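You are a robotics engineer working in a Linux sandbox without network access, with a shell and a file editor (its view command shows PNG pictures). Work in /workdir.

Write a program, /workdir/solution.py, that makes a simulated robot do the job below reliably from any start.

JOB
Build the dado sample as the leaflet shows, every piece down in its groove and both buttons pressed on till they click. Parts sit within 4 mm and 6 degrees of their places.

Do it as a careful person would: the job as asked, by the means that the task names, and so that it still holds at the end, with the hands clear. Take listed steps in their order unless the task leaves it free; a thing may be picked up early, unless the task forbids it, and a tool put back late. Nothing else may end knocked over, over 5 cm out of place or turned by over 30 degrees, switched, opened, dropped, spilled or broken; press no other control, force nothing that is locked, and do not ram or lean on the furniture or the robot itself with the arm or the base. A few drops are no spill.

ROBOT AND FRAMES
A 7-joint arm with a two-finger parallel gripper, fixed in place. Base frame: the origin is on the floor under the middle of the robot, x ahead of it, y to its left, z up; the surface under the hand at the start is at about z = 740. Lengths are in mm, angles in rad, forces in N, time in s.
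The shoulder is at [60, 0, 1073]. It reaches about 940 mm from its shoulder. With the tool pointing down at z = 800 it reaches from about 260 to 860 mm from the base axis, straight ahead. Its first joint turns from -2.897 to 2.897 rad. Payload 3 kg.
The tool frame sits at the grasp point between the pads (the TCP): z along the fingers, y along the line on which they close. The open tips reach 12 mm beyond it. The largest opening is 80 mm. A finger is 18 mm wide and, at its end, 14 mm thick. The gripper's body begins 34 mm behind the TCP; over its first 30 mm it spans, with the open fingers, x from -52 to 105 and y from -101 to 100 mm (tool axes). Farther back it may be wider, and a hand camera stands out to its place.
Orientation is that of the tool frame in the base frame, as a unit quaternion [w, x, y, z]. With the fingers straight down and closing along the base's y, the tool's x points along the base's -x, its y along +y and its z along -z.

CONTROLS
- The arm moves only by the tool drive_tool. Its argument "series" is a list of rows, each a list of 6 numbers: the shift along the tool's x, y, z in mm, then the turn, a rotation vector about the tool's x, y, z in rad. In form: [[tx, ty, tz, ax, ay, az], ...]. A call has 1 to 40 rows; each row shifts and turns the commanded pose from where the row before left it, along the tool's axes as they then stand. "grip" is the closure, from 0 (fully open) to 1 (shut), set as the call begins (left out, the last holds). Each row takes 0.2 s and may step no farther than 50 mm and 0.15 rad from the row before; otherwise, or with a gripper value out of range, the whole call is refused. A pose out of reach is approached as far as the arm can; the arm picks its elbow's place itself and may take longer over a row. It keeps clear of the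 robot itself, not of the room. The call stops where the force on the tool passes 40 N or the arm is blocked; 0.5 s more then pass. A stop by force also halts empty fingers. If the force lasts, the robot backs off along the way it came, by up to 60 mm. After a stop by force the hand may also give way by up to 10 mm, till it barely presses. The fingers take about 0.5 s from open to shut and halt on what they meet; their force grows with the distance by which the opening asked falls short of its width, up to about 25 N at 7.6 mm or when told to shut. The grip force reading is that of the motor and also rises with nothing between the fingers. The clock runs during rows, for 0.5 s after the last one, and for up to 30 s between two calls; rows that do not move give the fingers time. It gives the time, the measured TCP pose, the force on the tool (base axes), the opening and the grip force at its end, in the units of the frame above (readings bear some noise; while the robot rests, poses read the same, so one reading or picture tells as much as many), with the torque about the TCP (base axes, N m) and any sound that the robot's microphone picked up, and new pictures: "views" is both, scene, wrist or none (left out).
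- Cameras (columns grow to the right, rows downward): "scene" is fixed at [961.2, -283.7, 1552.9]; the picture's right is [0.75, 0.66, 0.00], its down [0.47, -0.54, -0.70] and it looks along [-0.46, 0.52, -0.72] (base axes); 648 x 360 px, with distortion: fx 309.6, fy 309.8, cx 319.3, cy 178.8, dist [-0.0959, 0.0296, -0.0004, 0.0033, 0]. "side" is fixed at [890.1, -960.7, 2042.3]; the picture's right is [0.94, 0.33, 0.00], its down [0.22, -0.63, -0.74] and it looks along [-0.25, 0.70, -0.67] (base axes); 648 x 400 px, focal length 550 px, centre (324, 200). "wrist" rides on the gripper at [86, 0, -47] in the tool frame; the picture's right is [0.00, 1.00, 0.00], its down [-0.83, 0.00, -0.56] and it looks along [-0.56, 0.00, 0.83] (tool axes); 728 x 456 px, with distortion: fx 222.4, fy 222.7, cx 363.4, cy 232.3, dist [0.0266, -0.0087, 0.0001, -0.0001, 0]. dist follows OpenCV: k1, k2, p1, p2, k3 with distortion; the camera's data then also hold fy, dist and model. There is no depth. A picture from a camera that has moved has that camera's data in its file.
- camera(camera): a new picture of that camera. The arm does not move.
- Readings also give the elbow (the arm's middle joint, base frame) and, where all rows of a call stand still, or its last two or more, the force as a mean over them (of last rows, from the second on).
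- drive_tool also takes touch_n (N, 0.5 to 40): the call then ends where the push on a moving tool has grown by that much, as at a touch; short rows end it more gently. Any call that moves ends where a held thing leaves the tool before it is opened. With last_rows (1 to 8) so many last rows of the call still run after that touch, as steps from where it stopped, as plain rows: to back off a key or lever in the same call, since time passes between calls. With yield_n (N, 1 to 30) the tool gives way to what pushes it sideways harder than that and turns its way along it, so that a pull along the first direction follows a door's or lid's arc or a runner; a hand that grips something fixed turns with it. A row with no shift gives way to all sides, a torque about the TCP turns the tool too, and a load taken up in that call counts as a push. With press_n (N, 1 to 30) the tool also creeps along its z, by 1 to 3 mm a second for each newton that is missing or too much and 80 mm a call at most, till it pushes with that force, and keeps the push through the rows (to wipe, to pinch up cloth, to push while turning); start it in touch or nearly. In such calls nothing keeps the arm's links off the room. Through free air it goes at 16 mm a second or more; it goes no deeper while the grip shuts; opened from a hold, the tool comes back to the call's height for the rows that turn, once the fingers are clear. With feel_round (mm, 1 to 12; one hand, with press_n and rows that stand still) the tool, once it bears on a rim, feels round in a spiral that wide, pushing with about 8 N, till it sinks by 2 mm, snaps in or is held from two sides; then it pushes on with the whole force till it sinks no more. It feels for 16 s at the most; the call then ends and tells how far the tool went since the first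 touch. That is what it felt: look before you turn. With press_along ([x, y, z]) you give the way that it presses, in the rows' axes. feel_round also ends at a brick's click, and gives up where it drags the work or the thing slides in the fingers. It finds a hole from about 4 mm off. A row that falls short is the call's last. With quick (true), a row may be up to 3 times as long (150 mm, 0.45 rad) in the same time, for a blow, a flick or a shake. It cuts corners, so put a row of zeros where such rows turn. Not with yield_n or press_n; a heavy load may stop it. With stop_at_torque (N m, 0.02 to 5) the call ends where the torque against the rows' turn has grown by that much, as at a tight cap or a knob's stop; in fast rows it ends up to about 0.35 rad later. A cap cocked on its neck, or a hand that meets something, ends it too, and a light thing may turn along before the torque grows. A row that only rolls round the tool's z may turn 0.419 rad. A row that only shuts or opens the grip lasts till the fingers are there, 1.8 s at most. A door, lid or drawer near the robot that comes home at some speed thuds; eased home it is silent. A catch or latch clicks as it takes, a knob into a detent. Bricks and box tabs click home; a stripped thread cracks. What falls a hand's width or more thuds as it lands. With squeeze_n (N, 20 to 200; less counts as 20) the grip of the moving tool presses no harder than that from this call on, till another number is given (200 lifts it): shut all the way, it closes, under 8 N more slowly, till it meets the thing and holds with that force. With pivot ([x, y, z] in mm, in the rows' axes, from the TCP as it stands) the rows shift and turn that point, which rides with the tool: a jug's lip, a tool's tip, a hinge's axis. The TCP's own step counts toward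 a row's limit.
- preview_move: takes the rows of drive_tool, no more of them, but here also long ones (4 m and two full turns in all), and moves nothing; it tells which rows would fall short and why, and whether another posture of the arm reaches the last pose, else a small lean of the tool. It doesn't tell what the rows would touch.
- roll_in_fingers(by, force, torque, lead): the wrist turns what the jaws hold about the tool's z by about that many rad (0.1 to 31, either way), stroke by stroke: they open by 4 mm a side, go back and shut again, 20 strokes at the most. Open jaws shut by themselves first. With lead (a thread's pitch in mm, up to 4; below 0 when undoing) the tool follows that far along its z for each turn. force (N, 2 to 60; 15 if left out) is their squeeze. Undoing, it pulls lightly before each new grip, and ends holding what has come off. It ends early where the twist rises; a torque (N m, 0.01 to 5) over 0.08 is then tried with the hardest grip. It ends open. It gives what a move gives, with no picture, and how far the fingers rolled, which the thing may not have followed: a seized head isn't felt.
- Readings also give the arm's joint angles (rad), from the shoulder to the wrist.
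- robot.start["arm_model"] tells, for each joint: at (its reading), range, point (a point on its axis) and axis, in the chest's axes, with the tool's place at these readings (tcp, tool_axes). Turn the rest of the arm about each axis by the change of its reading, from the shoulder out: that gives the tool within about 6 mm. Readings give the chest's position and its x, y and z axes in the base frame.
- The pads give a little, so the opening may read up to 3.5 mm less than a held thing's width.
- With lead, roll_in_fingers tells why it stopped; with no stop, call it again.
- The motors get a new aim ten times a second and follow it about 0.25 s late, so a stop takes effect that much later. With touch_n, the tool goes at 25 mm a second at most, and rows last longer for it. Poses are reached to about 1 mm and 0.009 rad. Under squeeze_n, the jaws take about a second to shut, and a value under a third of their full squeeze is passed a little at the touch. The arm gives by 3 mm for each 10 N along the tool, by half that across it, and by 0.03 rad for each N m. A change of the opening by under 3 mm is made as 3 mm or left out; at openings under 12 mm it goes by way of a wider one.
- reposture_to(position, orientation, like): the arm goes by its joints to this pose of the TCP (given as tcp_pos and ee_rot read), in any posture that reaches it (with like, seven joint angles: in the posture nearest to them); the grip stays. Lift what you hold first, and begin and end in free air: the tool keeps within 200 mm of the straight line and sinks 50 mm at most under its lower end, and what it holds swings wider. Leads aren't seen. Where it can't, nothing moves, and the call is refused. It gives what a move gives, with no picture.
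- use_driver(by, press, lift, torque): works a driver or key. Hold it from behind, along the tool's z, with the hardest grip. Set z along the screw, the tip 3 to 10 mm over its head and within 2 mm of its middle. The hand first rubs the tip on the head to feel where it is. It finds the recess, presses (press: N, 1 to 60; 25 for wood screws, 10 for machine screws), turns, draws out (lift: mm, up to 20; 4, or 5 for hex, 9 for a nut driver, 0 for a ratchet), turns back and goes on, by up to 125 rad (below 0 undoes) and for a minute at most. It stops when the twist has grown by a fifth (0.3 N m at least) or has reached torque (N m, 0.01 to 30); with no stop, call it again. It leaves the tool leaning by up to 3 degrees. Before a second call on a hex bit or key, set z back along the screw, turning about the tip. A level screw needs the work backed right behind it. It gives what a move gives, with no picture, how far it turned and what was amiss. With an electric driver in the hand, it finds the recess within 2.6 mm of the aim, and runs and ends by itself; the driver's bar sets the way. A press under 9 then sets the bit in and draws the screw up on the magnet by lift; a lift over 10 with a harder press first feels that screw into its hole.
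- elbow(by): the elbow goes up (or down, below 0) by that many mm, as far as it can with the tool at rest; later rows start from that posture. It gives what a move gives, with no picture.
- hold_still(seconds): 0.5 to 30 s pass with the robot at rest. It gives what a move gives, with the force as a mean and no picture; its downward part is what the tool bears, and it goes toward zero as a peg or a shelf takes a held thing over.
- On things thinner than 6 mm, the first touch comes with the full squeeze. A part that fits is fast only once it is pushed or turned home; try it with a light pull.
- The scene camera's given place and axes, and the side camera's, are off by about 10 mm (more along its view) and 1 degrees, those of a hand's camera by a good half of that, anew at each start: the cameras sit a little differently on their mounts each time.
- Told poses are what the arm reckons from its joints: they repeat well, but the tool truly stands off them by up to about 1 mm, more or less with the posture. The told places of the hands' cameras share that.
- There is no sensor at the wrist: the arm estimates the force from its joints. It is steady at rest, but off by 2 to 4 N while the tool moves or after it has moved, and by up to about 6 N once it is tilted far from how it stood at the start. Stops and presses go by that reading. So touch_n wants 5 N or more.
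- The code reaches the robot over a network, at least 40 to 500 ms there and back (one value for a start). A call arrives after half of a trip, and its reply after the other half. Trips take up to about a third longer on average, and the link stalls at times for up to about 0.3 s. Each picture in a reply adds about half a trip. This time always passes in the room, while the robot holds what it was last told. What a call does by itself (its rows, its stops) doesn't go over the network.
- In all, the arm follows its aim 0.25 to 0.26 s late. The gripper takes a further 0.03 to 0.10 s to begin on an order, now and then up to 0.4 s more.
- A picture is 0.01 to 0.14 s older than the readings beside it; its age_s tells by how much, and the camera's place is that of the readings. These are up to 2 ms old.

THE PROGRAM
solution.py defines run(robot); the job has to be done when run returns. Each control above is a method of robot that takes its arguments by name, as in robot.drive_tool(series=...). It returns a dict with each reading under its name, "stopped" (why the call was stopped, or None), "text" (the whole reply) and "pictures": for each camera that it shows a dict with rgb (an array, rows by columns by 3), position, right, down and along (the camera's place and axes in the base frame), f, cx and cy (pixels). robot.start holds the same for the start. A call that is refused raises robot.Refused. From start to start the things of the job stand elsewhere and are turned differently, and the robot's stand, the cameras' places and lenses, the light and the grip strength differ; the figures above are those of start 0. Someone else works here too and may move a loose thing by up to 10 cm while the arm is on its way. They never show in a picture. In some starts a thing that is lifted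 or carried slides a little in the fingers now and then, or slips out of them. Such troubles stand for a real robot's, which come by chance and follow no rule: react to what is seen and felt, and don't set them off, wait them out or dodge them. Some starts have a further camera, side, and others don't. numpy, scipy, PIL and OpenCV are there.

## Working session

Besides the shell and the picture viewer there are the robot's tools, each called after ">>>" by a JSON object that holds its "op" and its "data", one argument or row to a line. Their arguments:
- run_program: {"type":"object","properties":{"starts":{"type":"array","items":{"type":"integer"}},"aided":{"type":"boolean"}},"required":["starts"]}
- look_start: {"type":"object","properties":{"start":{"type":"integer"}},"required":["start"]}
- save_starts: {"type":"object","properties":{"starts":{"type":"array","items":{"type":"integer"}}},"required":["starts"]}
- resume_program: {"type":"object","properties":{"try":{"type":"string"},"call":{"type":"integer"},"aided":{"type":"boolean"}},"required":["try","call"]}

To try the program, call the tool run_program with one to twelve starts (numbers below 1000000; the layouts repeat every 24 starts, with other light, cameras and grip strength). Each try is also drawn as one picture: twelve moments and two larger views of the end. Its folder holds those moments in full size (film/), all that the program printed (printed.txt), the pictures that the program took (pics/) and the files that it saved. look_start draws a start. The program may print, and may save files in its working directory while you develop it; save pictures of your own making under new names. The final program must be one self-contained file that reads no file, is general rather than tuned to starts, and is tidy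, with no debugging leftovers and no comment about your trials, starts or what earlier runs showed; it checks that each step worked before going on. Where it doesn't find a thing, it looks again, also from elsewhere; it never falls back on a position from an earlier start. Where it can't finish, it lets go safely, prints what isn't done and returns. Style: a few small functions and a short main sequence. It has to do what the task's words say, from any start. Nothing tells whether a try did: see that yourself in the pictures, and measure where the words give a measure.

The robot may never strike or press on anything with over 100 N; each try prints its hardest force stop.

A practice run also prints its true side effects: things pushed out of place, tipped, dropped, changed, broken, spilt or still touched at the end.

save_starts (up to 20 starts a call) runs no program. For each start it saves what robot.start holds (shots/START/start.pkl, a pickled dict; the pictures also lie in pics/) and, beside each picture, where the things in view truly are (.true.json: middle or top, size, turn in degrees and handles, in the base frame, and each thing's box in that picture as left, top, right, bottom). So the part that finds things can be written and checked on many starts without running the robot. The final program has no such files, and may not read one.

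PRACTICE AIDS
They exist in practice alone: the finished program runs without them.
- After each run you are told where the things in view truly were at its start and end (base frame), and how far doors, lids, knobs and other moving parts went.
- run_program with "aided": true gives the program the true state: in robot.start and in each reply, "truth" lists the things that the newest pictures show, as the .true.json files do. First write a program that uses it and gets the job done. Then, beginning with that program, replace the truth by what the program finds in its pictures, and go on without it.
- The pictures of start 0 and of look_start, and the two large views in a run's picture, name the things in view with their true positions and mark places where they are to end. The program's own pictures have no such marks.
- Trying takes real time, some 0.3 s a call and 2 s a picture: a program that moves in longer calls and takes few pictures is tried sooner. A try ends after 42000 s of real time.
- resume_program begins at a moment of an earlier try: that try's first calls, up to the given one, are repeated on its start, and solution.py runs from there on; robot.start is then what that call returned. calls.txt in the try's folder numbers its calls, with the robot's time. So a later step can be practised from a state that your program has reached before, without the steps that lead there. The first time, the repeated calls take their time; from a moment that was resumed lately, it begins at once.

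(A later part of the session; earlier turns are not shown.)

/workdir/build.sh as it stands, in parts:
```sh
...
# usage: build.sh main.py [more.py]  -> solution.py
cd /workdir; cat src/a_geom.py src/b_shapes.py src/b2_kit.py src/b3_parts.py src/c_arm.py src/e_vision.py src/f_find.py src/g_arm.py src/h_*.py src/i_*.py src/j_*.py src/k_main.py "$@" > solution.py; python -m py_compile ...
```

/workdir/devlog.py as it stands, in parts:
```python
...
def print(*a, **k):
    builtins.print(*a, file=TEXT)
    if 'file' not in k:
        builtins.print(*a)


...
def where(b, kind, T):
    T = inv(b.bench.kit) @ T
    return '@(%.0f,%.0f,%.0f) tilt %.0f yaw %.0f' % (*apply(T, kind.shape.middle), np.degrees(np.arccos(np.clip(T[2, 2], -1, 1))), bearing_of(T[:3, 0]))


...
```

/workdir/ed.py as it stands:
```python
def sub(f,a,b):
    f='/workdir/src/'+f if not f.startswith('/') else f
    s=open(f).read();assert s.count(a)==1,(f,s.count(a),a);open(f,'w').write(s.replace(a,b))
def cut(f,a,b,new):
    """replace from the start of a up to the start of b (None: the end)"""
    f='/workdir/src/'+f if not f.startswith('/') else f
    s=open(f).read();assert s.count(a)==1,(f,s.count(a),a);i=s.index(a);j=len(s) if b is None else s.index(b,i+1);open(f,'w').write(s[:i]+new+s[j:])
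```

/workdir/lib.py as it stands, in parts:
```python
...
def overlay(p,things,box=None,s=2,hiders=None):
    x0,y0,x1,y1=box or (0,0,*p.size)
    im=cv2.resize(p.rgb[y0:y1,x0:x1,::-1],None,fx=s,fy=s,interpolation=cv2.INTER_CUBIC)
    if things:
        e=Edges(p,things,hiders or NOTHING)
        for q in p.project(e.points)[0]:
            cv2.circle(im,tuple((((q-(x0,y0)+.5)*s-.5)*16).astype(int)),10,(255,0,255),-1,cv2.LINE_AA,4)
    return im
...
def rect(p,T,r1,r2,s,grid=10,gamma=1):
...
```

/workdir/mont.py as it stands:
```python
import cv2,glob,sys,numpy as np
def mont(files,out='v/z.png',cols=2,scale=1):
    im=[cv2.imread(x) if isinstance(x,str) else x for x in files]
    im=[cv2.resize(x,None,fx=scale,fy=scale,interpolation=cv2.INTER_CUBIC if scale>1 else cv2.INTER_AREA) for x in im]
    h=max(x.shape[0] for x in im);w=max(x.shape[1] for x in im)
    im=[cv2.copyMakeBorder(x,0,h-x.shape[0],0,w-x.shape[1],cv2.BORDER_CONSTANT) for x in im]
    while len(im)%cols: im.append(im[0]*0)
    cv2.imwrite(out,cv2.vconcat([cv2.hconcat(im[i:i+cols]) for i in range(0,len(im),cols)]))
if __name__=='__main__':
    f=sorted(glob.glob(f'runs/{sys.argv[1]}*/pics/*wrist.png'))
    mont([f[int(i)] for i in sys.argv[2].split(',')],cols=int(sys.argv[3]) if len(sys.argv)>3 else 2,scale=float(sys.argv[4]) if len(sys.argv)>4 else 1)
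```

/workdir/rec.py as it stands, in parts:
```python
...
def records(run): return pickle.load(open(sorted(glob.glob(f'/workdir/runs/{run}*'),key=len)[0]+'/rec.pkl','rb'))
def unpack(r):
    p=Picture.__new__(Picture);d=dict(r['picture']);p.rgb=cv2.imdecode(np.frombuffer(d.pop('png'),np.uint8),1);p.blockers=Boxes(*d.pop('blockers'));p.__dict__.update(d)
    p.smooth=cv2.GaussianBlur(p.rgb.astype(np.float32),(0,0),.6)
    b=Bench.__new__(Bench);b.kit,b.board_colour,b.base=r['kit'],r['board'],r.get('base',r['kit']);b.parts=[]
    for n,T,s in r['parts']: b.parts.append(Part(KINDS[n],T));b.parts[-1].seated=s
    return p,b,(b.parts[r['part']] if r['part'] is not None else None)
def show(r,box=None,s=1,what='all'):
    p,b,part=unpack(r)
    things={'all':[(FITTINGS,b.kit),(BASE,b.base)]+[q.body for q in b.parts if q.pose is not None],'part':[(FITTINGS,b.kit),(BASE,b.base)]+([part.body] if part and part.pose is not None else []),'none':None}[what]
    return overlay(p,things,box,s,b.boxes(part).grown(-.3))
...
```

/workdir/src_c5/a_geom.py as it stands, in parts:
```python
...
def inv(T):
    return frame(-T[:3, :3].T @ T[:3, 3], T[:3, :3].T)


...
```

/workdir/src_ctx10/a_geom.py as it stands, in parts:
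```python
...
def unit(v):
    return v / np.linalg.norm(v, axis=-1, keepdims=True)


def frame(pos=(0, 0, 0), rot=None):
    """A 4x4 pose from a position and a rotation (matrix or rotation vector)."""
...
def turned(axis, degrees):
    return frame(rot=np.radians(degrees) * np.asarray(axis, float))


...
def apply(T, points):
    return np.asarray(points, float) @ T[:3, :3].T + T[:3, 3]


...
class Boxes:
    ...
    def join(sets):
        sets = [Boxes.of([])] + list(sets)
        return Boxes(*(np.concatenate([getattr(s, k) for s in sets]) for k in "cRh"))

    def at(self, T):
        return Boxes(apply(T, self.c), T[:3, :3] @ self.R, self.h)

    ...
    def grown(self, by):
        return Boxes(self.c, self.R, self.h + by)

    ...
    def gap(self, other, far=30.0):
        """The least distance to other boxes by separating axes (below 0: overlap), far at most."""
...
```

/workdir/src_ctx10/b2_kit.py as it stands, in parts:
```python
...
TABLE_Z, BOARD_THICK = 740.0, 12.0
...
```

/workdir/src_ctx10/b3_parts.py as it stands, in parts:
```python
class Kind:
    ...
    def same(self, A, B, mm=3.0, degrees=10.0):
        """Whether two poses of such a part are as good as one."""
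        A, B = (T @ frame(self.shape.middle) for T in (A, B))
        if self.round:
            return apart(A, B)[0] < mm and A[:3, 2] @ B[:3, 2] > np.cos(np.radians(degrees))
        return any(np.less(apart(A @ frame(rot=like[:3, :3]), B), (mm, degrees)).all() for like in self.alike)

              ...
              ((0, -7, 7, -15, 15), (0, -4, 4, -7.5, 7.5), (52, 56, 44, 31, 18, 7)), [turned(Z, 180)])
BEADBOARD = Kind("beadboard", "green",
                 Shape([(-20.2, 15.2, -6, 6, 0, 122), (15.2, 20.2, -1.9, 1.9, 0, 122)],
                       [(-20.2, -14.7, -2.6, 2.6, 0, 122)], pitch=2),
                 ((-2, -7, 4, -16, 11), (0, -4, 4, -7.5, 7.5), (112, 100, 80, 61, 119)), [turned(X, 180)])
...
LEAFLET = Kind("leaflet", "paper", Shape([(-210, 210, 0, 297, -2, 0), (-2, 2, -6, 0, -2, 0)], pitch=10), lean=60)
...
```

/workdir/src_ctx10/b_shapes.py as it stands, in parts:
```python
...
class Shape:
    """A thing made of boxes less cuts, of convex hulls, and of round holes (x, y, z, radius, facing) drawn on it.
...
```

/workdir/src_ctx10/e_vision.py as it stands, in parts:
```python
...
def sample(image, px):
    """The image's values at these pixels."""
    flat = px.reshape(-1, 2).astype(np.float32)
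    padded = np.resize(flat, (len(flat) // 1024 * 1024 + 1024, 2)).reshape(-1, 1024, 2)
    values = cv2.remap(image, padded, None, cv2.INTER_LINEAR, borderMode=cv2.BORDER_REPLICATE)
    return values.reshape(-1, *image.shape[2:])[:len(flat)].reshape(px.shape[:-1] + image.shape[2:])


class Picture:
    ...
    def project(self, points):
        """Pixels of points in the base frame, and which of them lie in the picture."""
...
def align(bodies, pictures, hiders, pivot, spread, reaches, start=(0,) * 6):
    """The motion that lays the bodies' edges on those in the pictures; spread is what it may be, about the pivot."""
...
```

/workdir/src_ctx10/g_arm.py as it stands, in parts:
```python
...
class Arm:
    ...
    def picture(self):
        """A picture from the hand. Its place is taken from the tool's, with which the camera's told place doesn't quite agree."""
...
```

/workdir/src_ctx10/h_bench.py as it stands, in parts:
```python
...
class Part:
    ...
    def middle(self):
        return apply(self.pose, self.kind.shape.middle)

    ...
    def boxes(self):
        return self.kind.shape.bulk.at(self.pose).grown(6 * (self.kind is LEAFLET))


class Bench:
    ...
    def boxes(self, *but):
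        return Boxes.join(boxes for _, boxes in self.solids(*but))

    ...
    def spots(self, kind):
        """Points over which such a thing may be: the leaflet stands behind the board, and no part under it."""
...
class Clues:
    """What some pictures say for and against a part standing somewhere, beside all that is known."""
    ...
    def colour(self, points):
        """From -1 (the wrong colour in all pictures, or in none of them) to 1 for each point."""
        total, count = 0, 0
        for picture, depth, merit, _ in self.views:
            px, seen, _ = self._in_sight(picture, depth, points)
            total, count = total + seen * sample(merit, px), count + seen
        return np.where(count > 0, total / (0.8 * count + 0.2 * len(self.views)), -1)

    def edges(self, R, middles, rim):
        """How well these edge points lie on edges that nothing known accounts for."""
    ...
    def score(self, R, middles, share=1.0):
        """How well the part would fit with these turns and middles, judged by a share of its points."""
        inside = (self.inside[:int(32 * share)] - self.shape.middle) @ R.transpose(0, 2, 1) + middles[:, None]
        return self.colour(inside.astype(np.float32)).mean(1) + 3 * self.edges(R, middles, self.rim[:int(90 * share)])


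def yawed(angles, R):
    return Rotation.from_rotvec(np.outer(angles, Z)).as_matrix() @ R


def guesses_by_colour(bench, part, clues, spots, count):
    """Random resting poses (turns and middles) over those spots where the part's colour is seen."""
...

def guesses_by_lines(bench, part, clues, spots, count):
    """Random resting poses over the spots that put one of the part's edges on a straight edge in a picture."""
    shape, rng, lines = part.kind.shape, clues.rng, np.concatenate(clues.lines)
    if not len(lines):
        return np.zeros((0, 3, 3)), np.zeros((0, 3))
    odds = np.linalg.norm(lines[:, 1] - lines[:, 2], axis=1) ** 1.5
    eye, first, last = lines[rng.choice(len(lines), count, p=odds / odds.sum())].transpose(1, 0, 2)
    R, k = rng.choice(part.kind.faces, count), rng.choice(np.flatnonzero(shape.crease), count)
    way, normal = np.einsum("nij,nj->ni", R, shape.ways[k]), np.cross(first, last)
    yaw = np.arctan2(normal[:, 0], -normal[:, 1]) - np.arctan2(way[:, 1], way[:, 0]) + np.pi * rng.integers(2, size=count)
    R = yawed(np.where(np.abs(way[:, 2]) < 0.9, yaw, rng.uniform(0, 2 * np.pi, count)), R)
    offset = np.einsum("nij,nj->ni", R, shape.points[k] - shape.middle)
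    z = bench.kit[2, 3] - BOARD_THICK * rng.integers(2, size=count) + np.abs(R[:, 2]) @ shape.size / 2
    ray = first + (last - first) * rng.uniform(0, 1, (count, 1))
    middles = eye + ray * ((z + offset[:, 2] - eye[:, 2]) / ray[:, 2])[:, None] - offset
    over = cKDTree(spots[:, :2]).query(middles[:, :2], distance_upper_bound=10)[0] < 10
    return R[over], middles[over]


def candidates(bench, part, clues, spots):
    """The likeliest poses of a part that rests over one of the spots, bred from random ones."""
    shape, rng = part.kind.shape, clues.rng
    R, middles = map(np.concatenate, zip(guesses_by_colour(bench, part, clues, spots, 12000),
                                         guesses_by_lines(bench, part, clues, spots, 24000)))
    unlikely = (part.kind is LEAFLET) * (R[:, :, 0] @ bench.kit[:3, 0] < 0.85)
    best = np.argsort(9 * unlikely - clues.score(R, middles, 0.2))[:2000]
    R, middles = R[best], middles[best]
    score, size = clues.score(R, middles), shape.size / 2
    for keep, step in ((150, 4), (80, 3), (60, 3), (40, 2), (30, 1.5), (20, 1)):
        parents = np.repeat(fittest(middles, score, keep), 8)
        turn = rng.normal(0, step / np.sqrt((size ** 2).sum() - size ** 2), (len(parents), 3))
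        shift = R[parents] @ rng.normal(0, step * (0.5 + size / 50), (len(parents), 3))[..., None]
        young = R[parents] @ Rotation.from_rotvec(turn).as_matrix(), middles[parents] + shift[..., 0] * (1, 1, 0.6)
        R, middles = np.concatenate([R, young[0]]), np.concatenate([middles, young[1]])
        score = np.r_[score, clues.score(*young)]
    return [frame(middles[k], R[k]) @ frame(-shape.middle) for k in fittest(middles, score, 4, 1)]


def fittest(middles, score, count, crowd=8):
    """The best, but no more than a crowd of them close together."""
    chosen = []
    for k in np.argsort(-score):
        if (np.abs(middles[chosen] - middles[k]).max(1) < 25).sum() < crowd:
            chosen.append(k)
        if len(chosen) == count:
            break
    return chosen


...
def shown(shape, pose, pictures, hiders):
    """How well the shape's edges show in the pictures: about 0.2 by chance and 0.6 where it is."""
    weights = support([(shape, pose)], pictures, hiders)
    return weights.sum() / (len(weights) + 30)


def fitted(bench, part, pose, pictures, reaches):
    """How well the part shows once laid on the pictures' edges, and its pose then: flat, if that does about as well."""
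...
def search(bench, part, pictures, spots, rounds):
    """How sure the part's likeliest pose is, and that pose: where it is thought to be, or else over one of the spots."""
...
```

```bash
cd /workdir; python - <<'E'
from ed import *
cut('h_bench.py','def guesses_by_lines(','def candidates(','''def some_lines(clues, count):
    """Random straight edges, long ones more often: the eye, the rays through the ends, and a ray somewhere between them."""
    lines = np.concatenate(clues.lines)
    odds = np.linalg.norm(lines[:, 1] - lines[:, 2], axis=1) ** 1.5
    drawn = clues.rng.choice(len(lines), count, p=odds / odds.sum()) if len(lines) else []
    eye, first, last = lines[drawn].transpose(1, 0, 2)
    return eye, first, last, first + (last - first) * clues.rng.uniform(0, 1, (len(eye), 1))


def guesses_by_lines(bench, part, clues, count):
    """Random poses flat on the board or the table that put one of the part's edges on a straight edge in a picture."""
    shape, rng, (eye, first, last, ray) = part.kind.shape, clues.rng, some_lines(clues, count)
    R, k = rng.choice(part.kind.faces, len(eye)), rng.choice(np.flatnonzero(shape.crease), len(eye))
    way, normal = np.einsum("nij,nj->ni", R, shape.ways[k]), np.cross(first, last)
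    yaw = np.arctan2(normal[:, 0], -normal[:, 1]) - np.arctan2(way[:, 1], way[:, 0]) + np.pi * rng.integers(2, size=len(eye))
    R = yawed(np.where(np.abs(way[:, 2]) < 0.9, yaw, rng.uniform(0, 2 * np.pi, len(eye))), R)
    offset = np.einsum("nij,nj->ni", R, shape.points[k] - shape.middle)
    z = bench.kit[2, 3] - BOARD_THICK * rng.integers(2, size=len(eye)) + np.abs(R[:, 2]) @ shape.size / 2
    return R, eye + ray * ((z + offset[:, 2] - eye[:, 2]) / ray[:, 2])[:, None] - offset


def guesses_in_space(part, clues, count):
    """Random poses, tilted any way, that put one of the part's edges on a straight edge that two pictures show."""
    shape, (eye, *ends, ray), (other_eye, first, last, _) = part.kind.shape, some_lines(clues, count), some_lines(clues, count)
    normal = unit(np.cross(first, last))
    point = eye + ray * ((normal * (other_eye - eye)).sum(1) / ((normal * ray).sum(1) + 1e-9))[:, None]
    way = np.cross(unit(np.cross(*ends)), normal)
    met = (np.cross(first, point - other_eye) * np.cross(point - other_eye, last)).sum(1) > 0
    met &= (np.abs(point[:, 2] - TABLE_Z - 80) < 85) & (np.linalg.norm(way, axis=1) > 0.1) & (part.kind is not LEAFLET)
    k = clues.rng.choice(np.flatnonzero(shape.crease), met.sum())
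    own, seen = (np.stack([a, b, np.cross(a, b)], 2) for a in (shape.ways[k], unit(way[met]))
                 for b in [unit(np.cross(a, clues.rng.normal(size=a.shape)))])
    R = seen @ own.transpose(0, 2, 1)
    return R, point[met] - np.einsum("nij,nj->ni", R, shape.points[k] - shape.middle)


''')
sub('h_bench.py','''    R, middles = map(np.concatenate, zip(guesses_by_colour(bench, part, clues, spots, 12000),
                                         guesses_by_lines(bench, part, clues, spots, 24000)))
    unlikely''','''    R, middles = map(np.concatenate, zip(guesses_by_colour(bench, part, clues, spots, 12000),
                                         guesses_by_lines(bench, part, clues, 24000), guesses_in_space(part, clues, 400000)))
    over = cKDTree(spots[:, :2]).query(middles[:, :2], distance_upper_bound=10)[0] < 10
    R, middles = R[over][:50000], middles[over][:50000]
    unlikely''')
E
cat > t55.py <<'E'
# detector on recorded close views, without a prior
from rec import *
CASES=[('030_start12',97,103),('030_start12',100,103),('030_start15',54,(606,400,792)),('030_start16',73,79),('030_start16',76,79),('030_start16',33,38),('030_start11',30,33),('029_start1',56,56)]
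def group(R,n):
    k=n
    while k>n-2 and R[k-1]['tag']==R[n]['tag'] and R[k-1]['t']==R[n]['t']: k-=1
    return [unpack(r)[0] for r in R[k:n+1]]
def trial(run,n,tr,R=None,off=(30,-20,0)):
    R=R or records(run);P=group(R,n);_,b,part=unpack(R[n]);T=None
    if isinstance(tr,int): q=unpack(R[tr])[2];c=q.middle;T=q.pose
    else: c=np.array(tr,float)
    part.pose=None;spots=b.spots(part.kind);t0=time.time()
    sure,pose=search(b,part,P,spots[np.linalg.norm((spots-c-off)[:,:2],axis=1)<170],3)
    m=apply(pose,part.kind.shape.middle)
    return '%s %d %s n%d sure %.2f off %.1f same %s up %s gap %.1f  %.0fs'%(run,n,part.kind.name[:5],len(P),sure,np.linalg.norm(m-c),T is not None and part.kind.same(pose,T),pose[2,:3].round(2),part.kind.shape.bulk.at(pose).gap(b.boxes(part)),time.time()-t0)
if __name__=='__main__':
    for c in CASES[int(sys.argv[1])::2]: print(trial(*c),flush=True)
E
export OMP_NUM_THREADS=1; python t55.py 0 & python t55.py 1; wait
```

```text
030_start12 100 beadb n3 sure 2.43 off 7.0 same False up [-0.45 -0.86 -0.23] gap -0.1  2s
030_start12 97 beadb n3 sure 2.43 off 9.2 same False up [-0.17  0.97  0.17] gap 5.3  2s
030_start16 73 beadb n3 sure 2.43 off 4.5 same False up [-0.17 -0.99 -0.03] gap -1.6  3s
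030_start15 54 beadb n3 sure 1.24 off 19.1 same False up [ 0.64 -0.47 -0.61] gap -0.0  4s
030_start16 33 post n3 sure 3.20 off 0.1 same True up [ 1. -0. -0.] gap 0.0  3s
029_start1 56 plint n3 sure 3.54 off 0.0 same True up [ 0. -1.  0.] gap -0.1  2s
030_start16 76 beadb n3 sure 2.43 off 11.4 same False up [-0.65 -0.76  0.01] gap 0.3  4s
030_start11 30 shoe  n3 sure 2.75 off 0.1 same True up [0. 0. 1.] gap -0.1  2s
```

```bash
cd /workdir; cat > t56.py <<'E'
from t55 import *
ims=[]
for k in map(int,sys.argv[1].split(',')):
    run,n,tr=CASES[k];R=records(run);P=group(R,n);_,b,part=unpack(R[n])
    c=unpack(R[tr])[2].middle if isinstance(tr,int) else np.array(tr,float)
    part.pose=None;spots=b.spots(part.kind)
    sure,pose=search(b,part,P,spots[np.linalg.norm((spots-c-(30,-20,0))[:,:2],axis=1)<170],3)
    print(run,n,sure,pose[2,:3].round(2),apply(pose,part.kind.shape.middle).round(1),c.round(1))
    for p in P:
        u,v=p.project(c[None])[0][0].astype(int);box=(max(0,u-80),max(0,v-60),max(0,u-80)+160,max(0,v-60)+120)
        ims.append(cv2.resize(overlay(p,[(part.kind.shape,pose)],box,3,b.boxes(part).grown(-.3)),(480,360)))
mont(ims,cols=3)
E
python t56.py 0,2,3,4
```

```text
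030_start12 97 2.430340689718193 [-0.17  0.97  0.17] [570.3 294.6 779.3] [575.3 297.2 772. ]
030_start15 54 1.2403386228440827 [ 0.64 -0.47 -0.61] [603.5 399.9 811. ] [606. 400. 792.]
030_start16 73 2.4271992028962104 [-0.17 -0.99 -0.03] [237.4 601.9 773.2] [239.9 605.3 771.7]
030_start16 76 2.426284662799815 [-0.65 -0.76  0.01] [237.9 600.9 782.1] [239.9 605.3 771.7]
```

View /workdir/v/z.png

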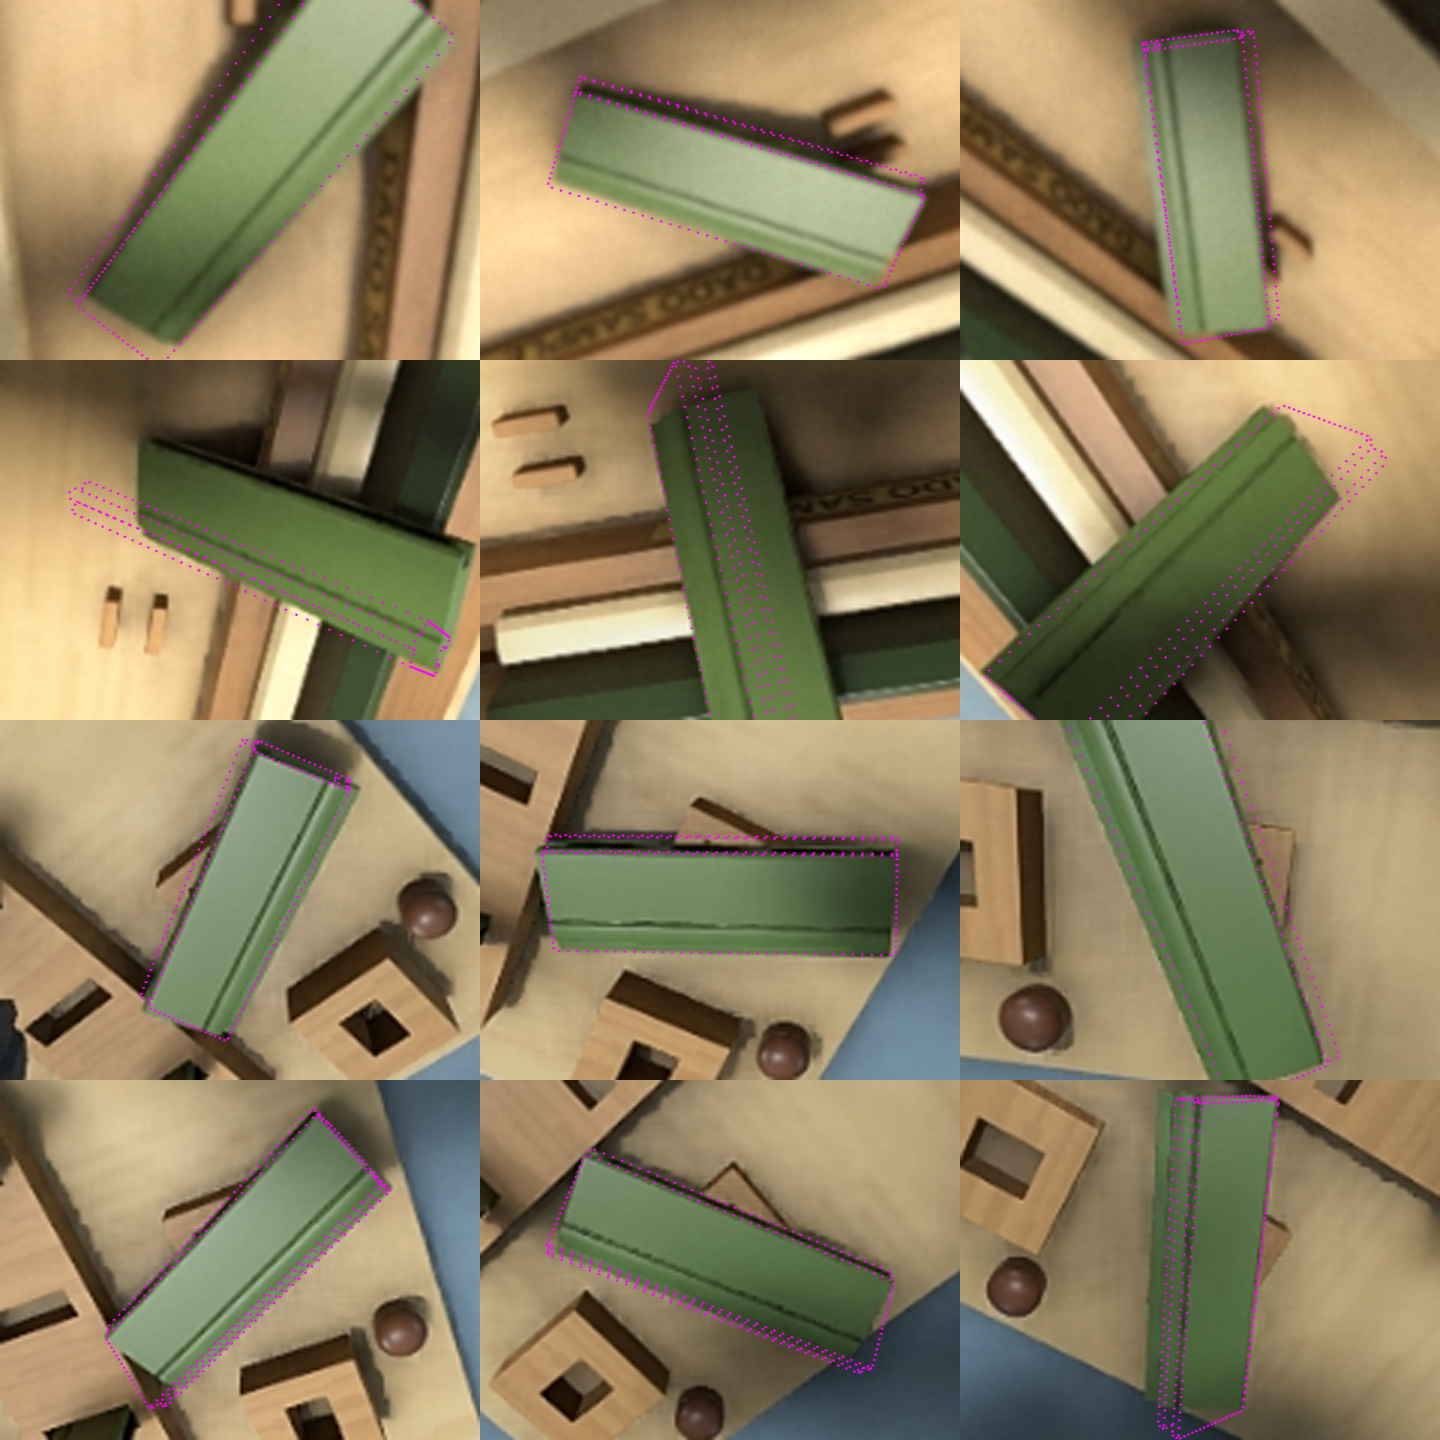

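```bash
cd /workdir; sed -n 30,60p lib.py; cat > t57.py <<'E'
from rec import *
# rectified faces of standing beadboards
rows=[]
for run in ('030_start16','030_start20','030_start7'):
  R=records(run)
  for n,r in enumerate(R):
    if r['tag']!='locate' or r['parts'][r['part']][0]!='beadboard': continue
    p,b,part=unpack(r);eye=apply(inv(part.pose),p.pose[:3,3])
    if abs(part.pose[2,2])<.9 and (run,n) not in [('030_start16',k) for k in (77,78,79)]: continue
    side=np.sign(eye[1]);facing=abs(unit(eye-(0,0,61))[1])
    if facing<.3: continue
    x,z=np.meshgrid(np.arange(-26,26,.25),np.arange(128,-6,-.5))
    pts=apply(part.pose,np.stack([x,6*side+0*x,z],-1))
    im=sample(p.rgb,p.project(pts)[0])[...,::-1].copy();im=np.clip(im*(110/np.median(im[60:200,40:140,1])),0,255).astype(np.uint8)
    for v in (-20.2,0,10,15.2,20.2): cv2.line(im,(int((v+26)*4),0),(int((v+26)*4),14),(255,0,255))
    cv2.putText(im,'%s:%d y%+d'%(run[9:],n,side*np.sign(part.pose[2,2])),(4,260),0,.5,(0,255,255));rows.append((facing,im))
rows.sort(key=lambda r:-r[0]);mont([r[1] for r in rows[:21]],cols=7)
E
python t57.py
```

```text
            cv2.circle(im,tuple((((q-(x0,y0)+.5)*s-.5)*16).astype(int)),10,(255,0,255),-1,cv2.LINE_AA,4)
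    return im
def around(p,pt,w=60,h=None):
    h=h or w
    c=p.project(np.array([pt]))[0][0].astype(int)
    x0=int(np.clip(c[0]-w,0,p.size[0]-2*w));y0=int(np.clip(c[1]-h,0,p.size[1]-2*h))
    return (x0,y0,x0+2*w,y0+2*h)
def rect(p,T,r1,r2,s,grid=10,gamma=1):
    a=np.arange(r1[0],r1[1],1/s);b=np.arange(r2[1],r2[0],-1/s)
    A,B=np.meshgrid(a,b)
    uv=p.project(apply(T,np.stack([A,B,0*A],-1)))[0].astype(np.float32)
    im=cv2.remap(np.ascontiguousarray(p.rgb[:,:,::-1]),uv,None,cv2.INTER_CUBIC)
    im=np.clip(255*(im/255.)**gamma,0,255).astype(np.uint8)
    if grid:
      for x in np.arange(np.ceil(r1[0]/grid)*grid,r1[1],grid):
        cv2.putText(im,'%g'%x,(int((x-r1[0])*s)-10,12),0,.4,(255,0,255))
        for y in np.arange(np.ceil(r2[0]/grid)*grid,r2[1],grid):
            cv2.circle(im,(int(round((x-r1[0])*s)),int(round((r2[1]-y)*s))),1,(255,0,255),-1)
      for y in np.arange(np.ceil(r2[0]/grid)*grid,r2[1],grid): cv2.putText(im,'%g'%y,(0,int((r2[1]-y)*s)+4),0,.4,(255,0,255))
    return im
def calibrated(s):
    f=f'/workdir/cache/cal{s}.pkl'
    log=survey(s);P=wpics(log)
    if os.path.exists(f): m,K=pickle.load(open(f,'rb'))
    else:
        K0,_=spot_board(P)
        R=[calibrate(P,K0@frame((0,d,0))) for d in (-15,0,15)]
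        m,K,_=max(R,key=lambda r:r[2]); pickle.dump((m,K),open(f,'wb'))
    for p in P: p.pose=p.pose@m
    return P,m,K
exec(open('/workdir/devlog.py').read().replace('def LOG','def LOG0').replace('def print','def print0'));np.set_printoptions(precision=2)
```

View /workdir/v/z.png

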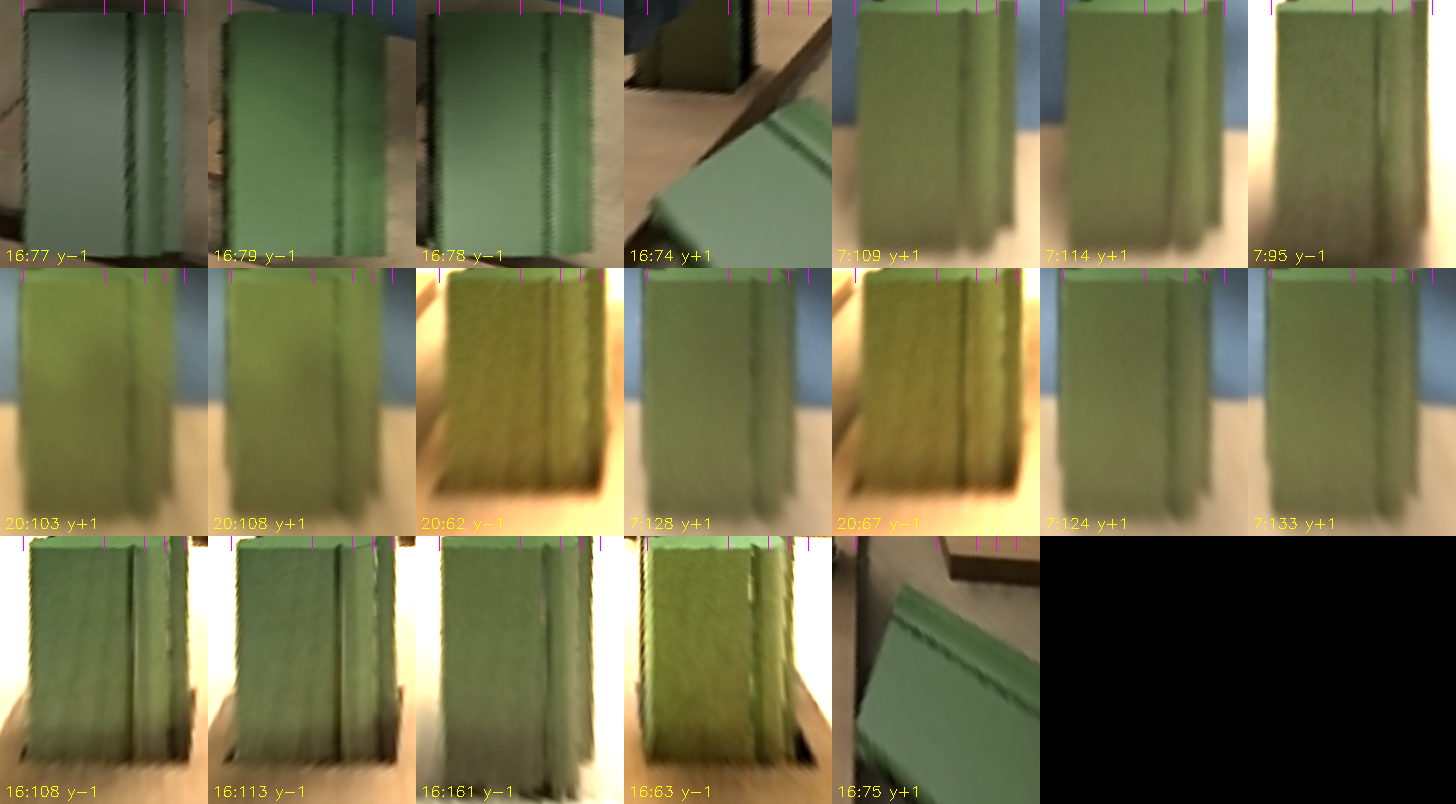

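```bash
cd /workdir; cat > t58.py <<'E'
from rec import *
rows=[]
for run in ('030_start16','030_start0','030_start9','030_start13'):
  R=records(run);k=0
  for n,r in enumerate(R):
    if r['tag']!='hover' or r['parts'][r['part']][0]!='beadboard': continue
    p,b,part=unpack(r)
    if part.pose[2,2]<.9 or k>2: continue
    k+=1;im=rect(p,part.pose@frame(122*Z),(-24,24),(-10,10),10,5,.7);rows.append(im)
mont(rows[:12],cols=3)
E
python t58.py; sed -n 1,30p src/b_shapes.py
```

```text
# ---------------------------------------------------------------- shapes

def carve(spans, cuts):
    """Boxes that are left of the spans when the cuts are taken out."""
    spans = [np.array(s, float).reshape(3, 2) for s in spans]
    for cut in np.array(cuts, float).reshape(-1, 3, 2):
        left = []
        for s in spans:
            if (np.minimum(s[:, 1], cut[:, 1]) <= np.maximum(s[:, 0], cut[:, 0])).any():
                left.append(s)
                continue
            for axis, end in itertools.product((2, 1, 0), (0, 1)):
                if s[axis, 0] < cut[axis, end] < s[axis, 1]:
                    left.append(s.copy())
                    left[-1][axis, 1 - end] = s[axis, end] = cut[axis, end]
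        spans = left
    return spans


def along_edge(a, b, pitch):
    n = int(np.clip(np.linalg.norm(b - a) / pitch, 1, 36))
    return a + (b - a) * ((np.arange(n) + 0.5) / n)[:, None]


def prism(profile, half):
    """Corners of a (y, z) profile drawn out along x."""
    return [(x, y, z) for x in (-half, half) for y, z in profile]
```

View /workdir/v/z.png

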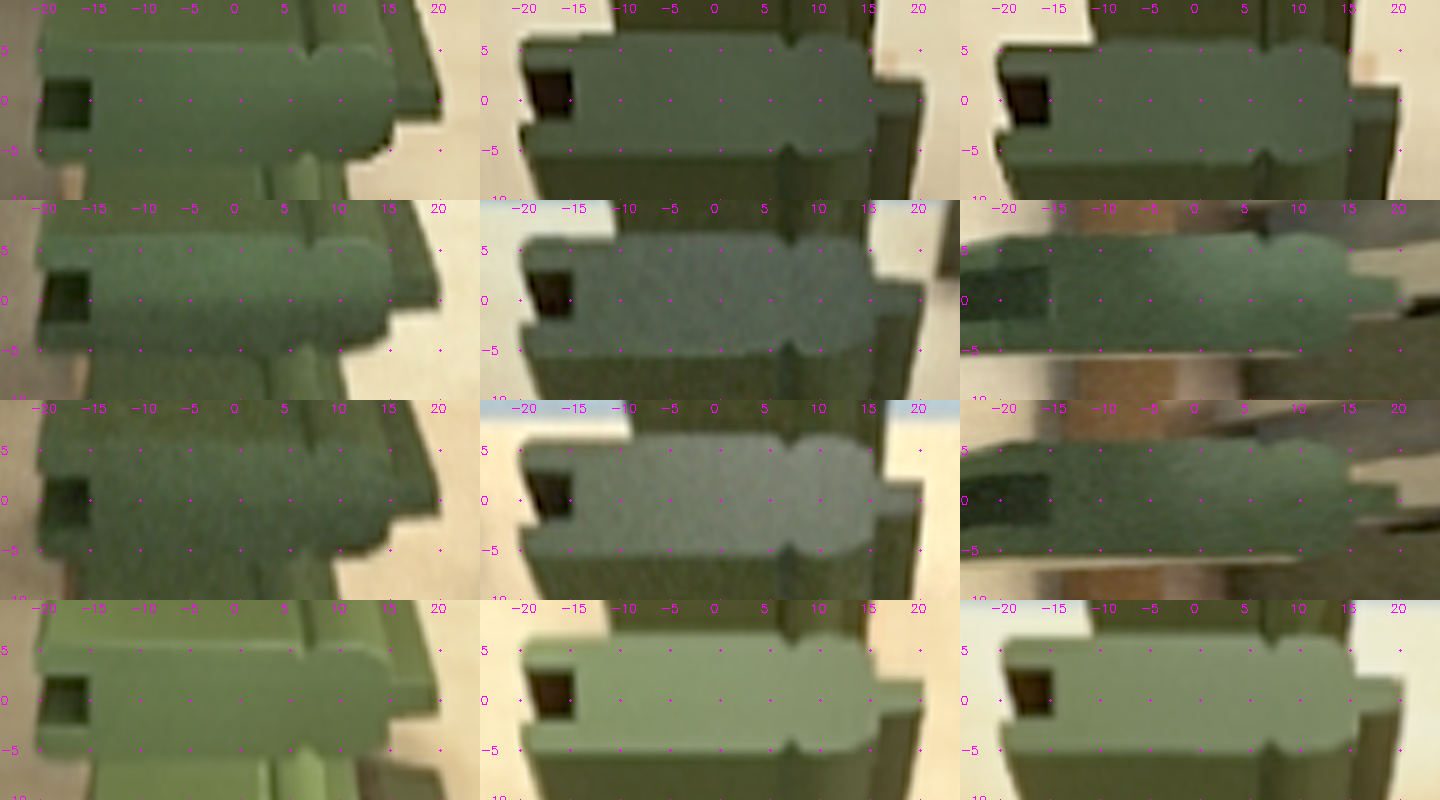

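```bash
cd /workdir; cat > t59.py <<'E'
from rec import *
def prof(pts): return [(x,s*y,z) for x,y in pts for s in (-1,1) for z in (0,122)]
G=[(-20.2, -14.7, -2.6, 2.6, 0, 122)]
M={'old':BEADBOARD.shape,
 'hull':Shape([(-20.2,6,-6,6,0,122),(6,15.2,-4.3,4.3,0,122),(15.2,20.2,-1.9,1.9,0,122)],G,[prof([(7.6,6),(12,6),(15.1,4.2)])],pitch=2),
 'hull2':Shape([(-20.2,6,-6,6,0,122),(6,20.2,-1.9,1.9,0,122)],G,[prof([(7.6,6),(12,6),(15.2,4.2)])],pitch=2),
 'cuts':Shape([(-20.2,14,-6,6,0,122),(14,20.2,-1.9,1.9,0,122)],G+[(6,7.6,4.6,6,0,122),(6,7.6,-6,-4.6,0,122)],pitch=2),
 'cuts2':Shape([(-20.2,15.2,-6,6,0,122),(15.2,20.2,-1.9,1.9,0,122)],G+[(6,7.6,5.7,6,0,122),(6,7.6,-6,-5.7,0,122)],pitch=2)}
print({k:(len(v.points),len(v.bulk.c)) for k,v in M.items()})
import collections
out=collections.defaultdict(list)
for run in ('030_start16','030_start0','030_start9','030_start12'):
  R=records(run)
  for n,r in enumerate(R):
    if r['part'] is None or r['parts'][r['part']][0]!='beadboard' or r['tag'] not in ('hover','held','locate','after'): continue
    if r['tag']=='held' and R[n-1]['tag']!='hover': continue
    p,b,part=unpack(r);H=b.boxes(part);tag=r['tag']
    if tag=='held': tag+='T' if (inv(part.pose)@p.pose)[0,3]>0 else 'G'
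    if tag=='locate' and abs(part.pose[2,2])<.9:
        if (run,n) not in [('030_start16',k) for k in (77,78,79)]+[('030_start12',k) for k in (101,102,103,106,107,108,126,127,128)]: continue
        tag='lying'
    for k,sh in M.items():
        spread=(3,.2,3,.002,.02,.002) if tag[:4]=='held' else (3,3,.2,2e-4,2e-4,.05)
        T=align([(sh,part.pose)],[p],H,p.tool if tag[:4]=='held' else frame(part.middle),spread,(4,3,2,1.5))@part.pose
        out[tag,k].append([shown(sh,T,[p],H),*(inv(part.pose)@T@frame(sh.middle))[:3,3]-sh.middle])
for k in sorted(out): print(k,len(out[k]),np.mean(out[k],0).round(2),np.std(out[k],0).round(2))
E
python t59.py
```

```text
{'old': (538, 4), 'hull': (842, 6), 'hull2': (782, 5), 'cuts': (838, 8), 'cuts2': (838, 8)}
('after', 'cuts') 30 [ 0.41  0.03 -0.09 -0.  ] [0.11 0.36 0.41 0.01]
('after', 'cuts2') 30 [ 0.42 -0.09 -0.08 -0.  ] [0.12 0.37 0.43 0.01]
('after', 'hull') 30 [ 0.42  0.02 -0.07  0.  ] [0.11 0.39 0.41 0.02]
('after', 'hull2') 30 [ 0.41  0.04 -0.11  0.  ] [0.11 0.39 0.45 0.02]
('after', 'old') 30 [ 0.43  0.   -0.1  -0.  ] [0.13 0.42 0.45 0.01]
('heldG', 'cuts') 19 [ 0.47  0.13 -0.04 -0.08] [0.08 0.16 0.28 0.23]
('heldG', 'cuts2') 19 [ 0.49  0.11 -0.1  -0.16] [0.07 0.19 0.27 0.24]
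('heldG', 'hull') 19 [ 0.5   0.13  0.02 -0.06] [0.06 0.16 0.16 0.21]
('heldG', 'hull2') 19 [ 0.49  0.14  0.02 -0.08] [0.06 0.17 0.17 0.23]
('heldG', 'old') 19 [ 0.51  0.11 -0.07 -0.12] [0.05 0.13 0.14 0.19]
('heldT', 'cuts') 16 [ 0.46  0.16 -0.06  0.09] [0.11 0.2  0.11 0.1 ]
('heldT', 'cuts2') 16 [ 0.48 -0.03  0.02  0.03] [0.09 0.18 0.06 0.1 ]
('heldT', 'hull') 16 [ 0.46  0.28 -0.08  0.14] [0.06 0.23 0.08 0.1 ]
('heldT', 'hull2') 16 [ 0.44  0.33 -0.12  0.15] [0.06 0.24 0.07 0.12]
('heldT', 'old') 16 [ 0.52 -0.02  0.02  0.03] [0.05 0.12 0.03 0.07]
('hover', 'cuts') 42 [ 0.43 -0.02  0.05  0.01] [0.11 0.36 0.32 0.06]
('hover', 'cuts2') 42 [ 0.43 -0.07  0.03  0.01] [0.1  0.32 0.3  0.06]
('hover', 'hull') 42 [ 0.46 -0.03  0.02  0.01] [0.09 0.34 0.32 0.07]
('hover', 'hull2') 42 [ 0.45 -0.01  0.02  0.01] [0.09 0.33 0.33 0.07]
('hover', 'old') 42 [ 0.48 -0.05  0.05  0.  ] [0.08 0.33 0.33 0.06]
('locate', 'cuts') 18 [ 0.39  0.02 -0.05 -0.  ] [0.13 0.26 0.21 0.02]
('locate', 'cuts2') 18 [ 0.38 -0.03 -0.04 -0.  ] [0.12 0.22 0.21 0.01]
('locate', 'hull') 18 [ 0.41 -0.02 -0.02 -0.  ] [0.12 0.2  0.21 0.01]
('locate', 'hull2') 18 [ 0.41 -0.03 -0.04 -0.  ] [0.12 0.2  0.22 0.01]
('locate', 'old') 18 [ 0.4  -0.03 -0.01 -0.01] [0.11 0.25 0.17 0.02]
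('lying', 'cuts') 12 [0.33 0.11 0.01 0.06] [0.11 0.23 0.04 0.17]
('lying', 'cuts2') 12 [0.34 0.12 0.01 0.07] [0.13 0.22 0.04 0.15]
('lying', 'hull') 12 [ 0.35  0.07 -0.    0.05] [0.11 0.25 0.04 0.16]
('lying', 'hull2') 12 [0.34 0.06 0.   0.06] [0.12 0.21 0.04 0.16]
('lying', 'old') 12 [0.39 0.09 0.01 0.07] [0.08 0.22 0.04 0.17]
```

```bash
cd /workdir; cat > t60.py <<'E'
from t55 import *
def prof(pts): return [(x,s*y,z) for x,y in pts for s in (-1,1) for z in (0,122)]
G=[(-20.2, -14.7, -2.6, 2.6, 0, 122)]
M={'old':BEADBOARD.shape,
 'hull':Shape([(-20.2,6,-6,6,0,122),(6,15.2,-4.3,4.3,0,122),(15.2,20.2,-1.9,1.9,0,122)],G,[prof([(7.6,6),(12,6),(15.1,4.2)])],pitch=2)}
for run,n,tr in [CASES[k] for k in (0,1,3,4)]+[('030_start12',128,128),('030_start16',79,79)]:
  R=records(run);P=group(R,n);_,b,part=unpack(R[n]);T=unpack(R[tr])[2].pose
  for name,sh in M.items():
    BEADBOARD.shape=sh;cl=Clues(b,part,P);row=[]
    for F in (np.eye(4),turned(Z,180)):
        m,Q=fitted(b,part,T@F,P,(5,3,2,1.5));mid=apply(Q,sh.middle[None])
        row.append('shown %.2f edges %.2f score %.2f'%(m,cl.edges(Q[None,:3,:3],mid,cl.rim)[0],cl.score(Q[None,:3,:3],mid)[0]))
    part.pose=None;spots=b.spots(part.kind);c=apply(T,sh.middle)
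    sure,Q=search(b,part,P,spots[np.linalg.norm((spots-c)[:,:2],axis=1)<170],3);mid=apply(Q,sh.middle[None])
    print(run,n,name,' | flipped '.join(row),'| found %.2f shown %.2f score %.2f'%(sure,shown(sh,Q,P,b.boxes(part)),cl.score(Q[None,:3,:3],mid)[0]),part.kind.same(Q,T))
E
python t60.py
```

```text
030_start12 97 old shown 0.36 edges 0.34 score 1.61 | flipped shown 0.28 edges 0.35 score 1.61 | found 2.24 shown 0.30 score 1.71 False
030_start12 97 hull shown 0.35 edges 0.37 score 1.71 | flipped shown 0.20 edges 0.21 score 1.21 | found 1.73 shown 0.22 score 1.65 False
030_start12 100 old shown 0.33 edges 0.28 score 1.75 | flipped shown 0.17 edges 0.30 score 1.84 | found 2.33 shown 0.22 score 2.11 False
030_start12 100 hull shown 0.30 edges 0.33 score 1.90 | flipped shown 0.12 edges 0.18 score 1.48 | found 2.37 shown 0.28 score 1.87 False
030_start16 73 old shown 0.38 edges 0.32 score 1.62 | flipped shown 0.36 edges 0.31 score 1.57 | found 2.43 shown 0.30 score 1.89 False
030_start16 73 hull shown 0.40 edges 0.37 score 1.79 | flipped shown 0.26 edges 0.18 score 1.19 | found 1.97 shown 0.26 score 1.58 False
030_start16 76 old shown 0.41 edges 0.32 score 1.58 | flipped shown 0.35 edges 0.30 score 1.47 | found 2.32 shown 0.39 score 1.74 False
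030_start16 76 hull shown 0.41 edges 0.35 score 1.69 | flipped shown 0.25 edges 0.20 score 1.19 | found 2.01 shown 0.29 score 1.57 False
030_start12 128 old shown 0.30 edges 0.33 score 1.88 | flipped shown 0.24 edges 0.36 score 2.06 | found 2.47 shown 0.30 score 1.87 True
030_start12 128 hull shown 0.21 edges 0.24 score 1.61 | flipped shown 0.28 edges 0.41 score 2.23 | found 2.71 shown 0.26 score 2.19 False
030_start16 79 old shown 0.41 edges 0.33 score 1.51 | flipped shown 0.34 edges 0.30 score 1.32 | found 2.07 shown 0.37 score 1.65 False
030_start16 79 hull shown 0.41 edges 0.36 score 1.58 | flipped shown 0.23 edges 0.18 score 1.00 | found 1.82 shown 0.29 score 1.38 False
```

```bash
cd /workdir; python - <<'E'
from ed import *
sub('b3_parts.py','''                 Shape([(-20.2, 15.2, -6, 6, 0, 122), (15.2, 20.2, -1.9, 1.9, 0, 122)],
                       [(-20.2, -14.7, -2.6, 2.6, 0, 122)], pitch=2),''','''                 Shape([(-20.2, 6, -6, 6, 0, 122), (6, 15.2, -4.3, 4.3, 0, 122), (15.2, 20.2, -1.9, 1.9, 0, 122)],
                       [(-20.2, -14.7, -2.6, 2.6, 0, 122)],
                       [[(x, side * y, z) for x, y in ((7.6, 6), (12, 6), (15.1, 4.2)) for side in (-1, 1) for z in (0, 122)]], pitch=2),''')
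cut('h_bench.py','    best = np.argsort(9 * unlikely','def fittest(','''    best = np.argsort(9 * unlikely - clues.score(R, middles, 0.2))[:4000]
    R, middles = R[best], middles[best]
    score, size = clues.score(R, middles), shape.size / 2

    def traits():
        return np.c_[middles, 70 * (R[:, :, 2] if part.kind.round else R.reshape(-1, 9))]
    for keep, step in ((300, 4), (200, 3), (150, 3), (100, 2), (80, 2), (60, 1.5), (40, 1), (30, 0.7)):
        parents = np.repeat(fittest(traits(), score, keep, 4), 8)
        turn = rng.normal(0, step / np.sqrt((size ** 2).sum() - size ** 2), (len(parents), 3))
        shift = R[parents] @ rng.normal(0, step * (0.5 + size / 50), (len(parents), 3))[..., None]
        young = R[parents] @ Rotation.from_rotvec(turn).as_matrix(), middles[parents] + shift[..., 0] * (1, 1, 0.6)
        R, middles = np.concatenate([R, young[0]]), np.concatenate([middles, young[1]])
        score = np.r_[score, clues.score(*young)]
    chosen = dict.fromkeys(fittest(traits(), score, 4, 1) + fittest(middles, score, 3, 1))
    return [frame(middles[k], R[k]) @ frame(-shape.middle) for k in chosen]


''')
sub('/workdir/t55.py',"('029_start1',56,56)]","('029_start1',56,56),('030_start12',128,128),('030_start16',79,79)]")
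E
export OMP_NUM_THREADS=1; python t55.py 0 & python t55.py 1; wait
```

```text
030_start12 100 beadb n3 sure 2.50 off 0.4 same True up [-0.03 -0.97  0.25] gap -1.1  3s
030_start16 73 beadb n3 sure 2.22 off 14.4 same False up [-0.93 -0.37  0.03] gap -4.2  3s
030_start12 97 beadb n3 sure 1.98 off 14.0 same False up [-0.86 -0.44  0.25] gap -3.8  7s
030_start16 33 post n3 sure 3.21 off 0.1 same True up [-1.  0. -0.] gap 0.0  4s
029_start1 56 plint n3 sure 3.54 off 0.0 same True up [ 0. -1.  0.] gap -0.1  2s
030_start15 54 beadb n3 sure 1.92 off 10.3 same False up [-0.02 -0.7   0.72] gap 0.1  6s
030_start16 76 beadb n3 sure 2.06 off 28.6 same False up [ 0.95 -0.3  -0.06] gap 11.2  6s
030_start16 79 beadb n3 sure 1.52 off 15.0 same False up [-0.94 -0.33 -0.08] gap -5.0  7s
030_start11 30 shoe  n3 sure 2.75 off 0.0 same True up [0. 0. 1.] gap -0.1  3s
030_start12 128 beadb n3 sure 2.74 off 3.5 same False up [ 0. -1.  0.] gap -0.0  3s
```

```bash
cd /workdir; cat > t61.py <<'E'
from t55 import *
for run,n,tr in [CASES[k] for k in (0,3,4,9)]:
  R=records(run);P=group(R,n);_,b,part=unpack(R[n]);T=unpack(R[tr])[2].pose;sh=part.kind.shape
  T=fitted(b,part,T,P,(5,3,2,1.5))[1];c=apply(T,sh.middle);part.pose=None;cl=Clues(b,part,P)
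  Rs,m=guesses_in_space(part,cl,400000);near=np.linalg.norm(m-c,axis=1)<170;Rs,m=Rs[near],m[near]
  pts=sh.corners-sh.middle
  err=np.min([np.linalg.norm(pts@Rs.transpose(0,2,1)+m[:,None]-apply(T@L,sh.corners),axis=2).mean(1) for L in part.kind.alike],0)
  s=cl.score(Rs,m,.2);rank=np.argsort(np.argsort(-s));k=np.argsort(err)[:8]
  print(run,n,'lines',[len(l) for l in cl.lines],'guesses',len(m),'within 40mm',(np.linalg.norm(m-c,axis=1)<40).sum(),'err',err[k].round(1),'rank',rank[k],'full',cl.score(Rs[k],m[k]).round(1),'true',cl.score(T[None,:3,:3],c[None]).round(2),cl.colour(apply(T,cl.inside)).mean().round(2))
  full=cl.score(Rs[rank<4000],m[rank<4000]);print('   best',np.sort(full)[::-1][[0,10,100,300,1000]].round(2))
E
python t61.py
```

```text
030_start12 97 lines [55, 45, 50] guesses 21651 within 40mm 6423 err [3.3 4.5 4.6 4.8 4.9 5.  5.1 5.2] rank [  87 1296  169  790  145   81 2422 1255] full [1.5 1.6 1.5 1.7 1.4 1.6 1.4 1.5] true [1.71] 0.59
   best [1.69 1.6  1.4  1.24 0.99]
030_start16 73 lines [69, 58, 62] guesses 23195 within 40mm 5497 err [4.5 4.8 4.9 5.9 6.2 6.3 6.4 6.5] rank [ 107  475  572  789 1659  303 3391  272] full [1.6 1.4 1.5 1.5 1.5 1.4 1.2 1.5] true [1.79] 0.66
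   best [2.01 1.85 1.53 1.33 1.06]
030_start16 76 lines [43, 67, 55] guesses 24948 within 40mm 7954 err [3.2 3.5 3.7 4.6 4.6 4.9 5.8 6.3] rank [1201 1149  838 1206 1445 2013  874 2149] full [1.6 1.4 1.5 1.6 1.4 1.4 1.6 1.4] true [1.69] 0.63
   best [1.86 1.76 1.51 1.32 1.1 ]
030_start16 79 lines [47, 71, 43] guesses 40853 within 40mm 12378 err [2.5 3.9 4.9 5.1 5.3 5.4 5.6 5.6] rank [ 1829   812  1376  1055   909 10266  2040  1957] full [1.4 1.4 1.3 1.5 1.4 1.1 1.2 1.4] true [1.58] 0.51
   best [1.8  1.67 1.46 1.29 1.03]
```

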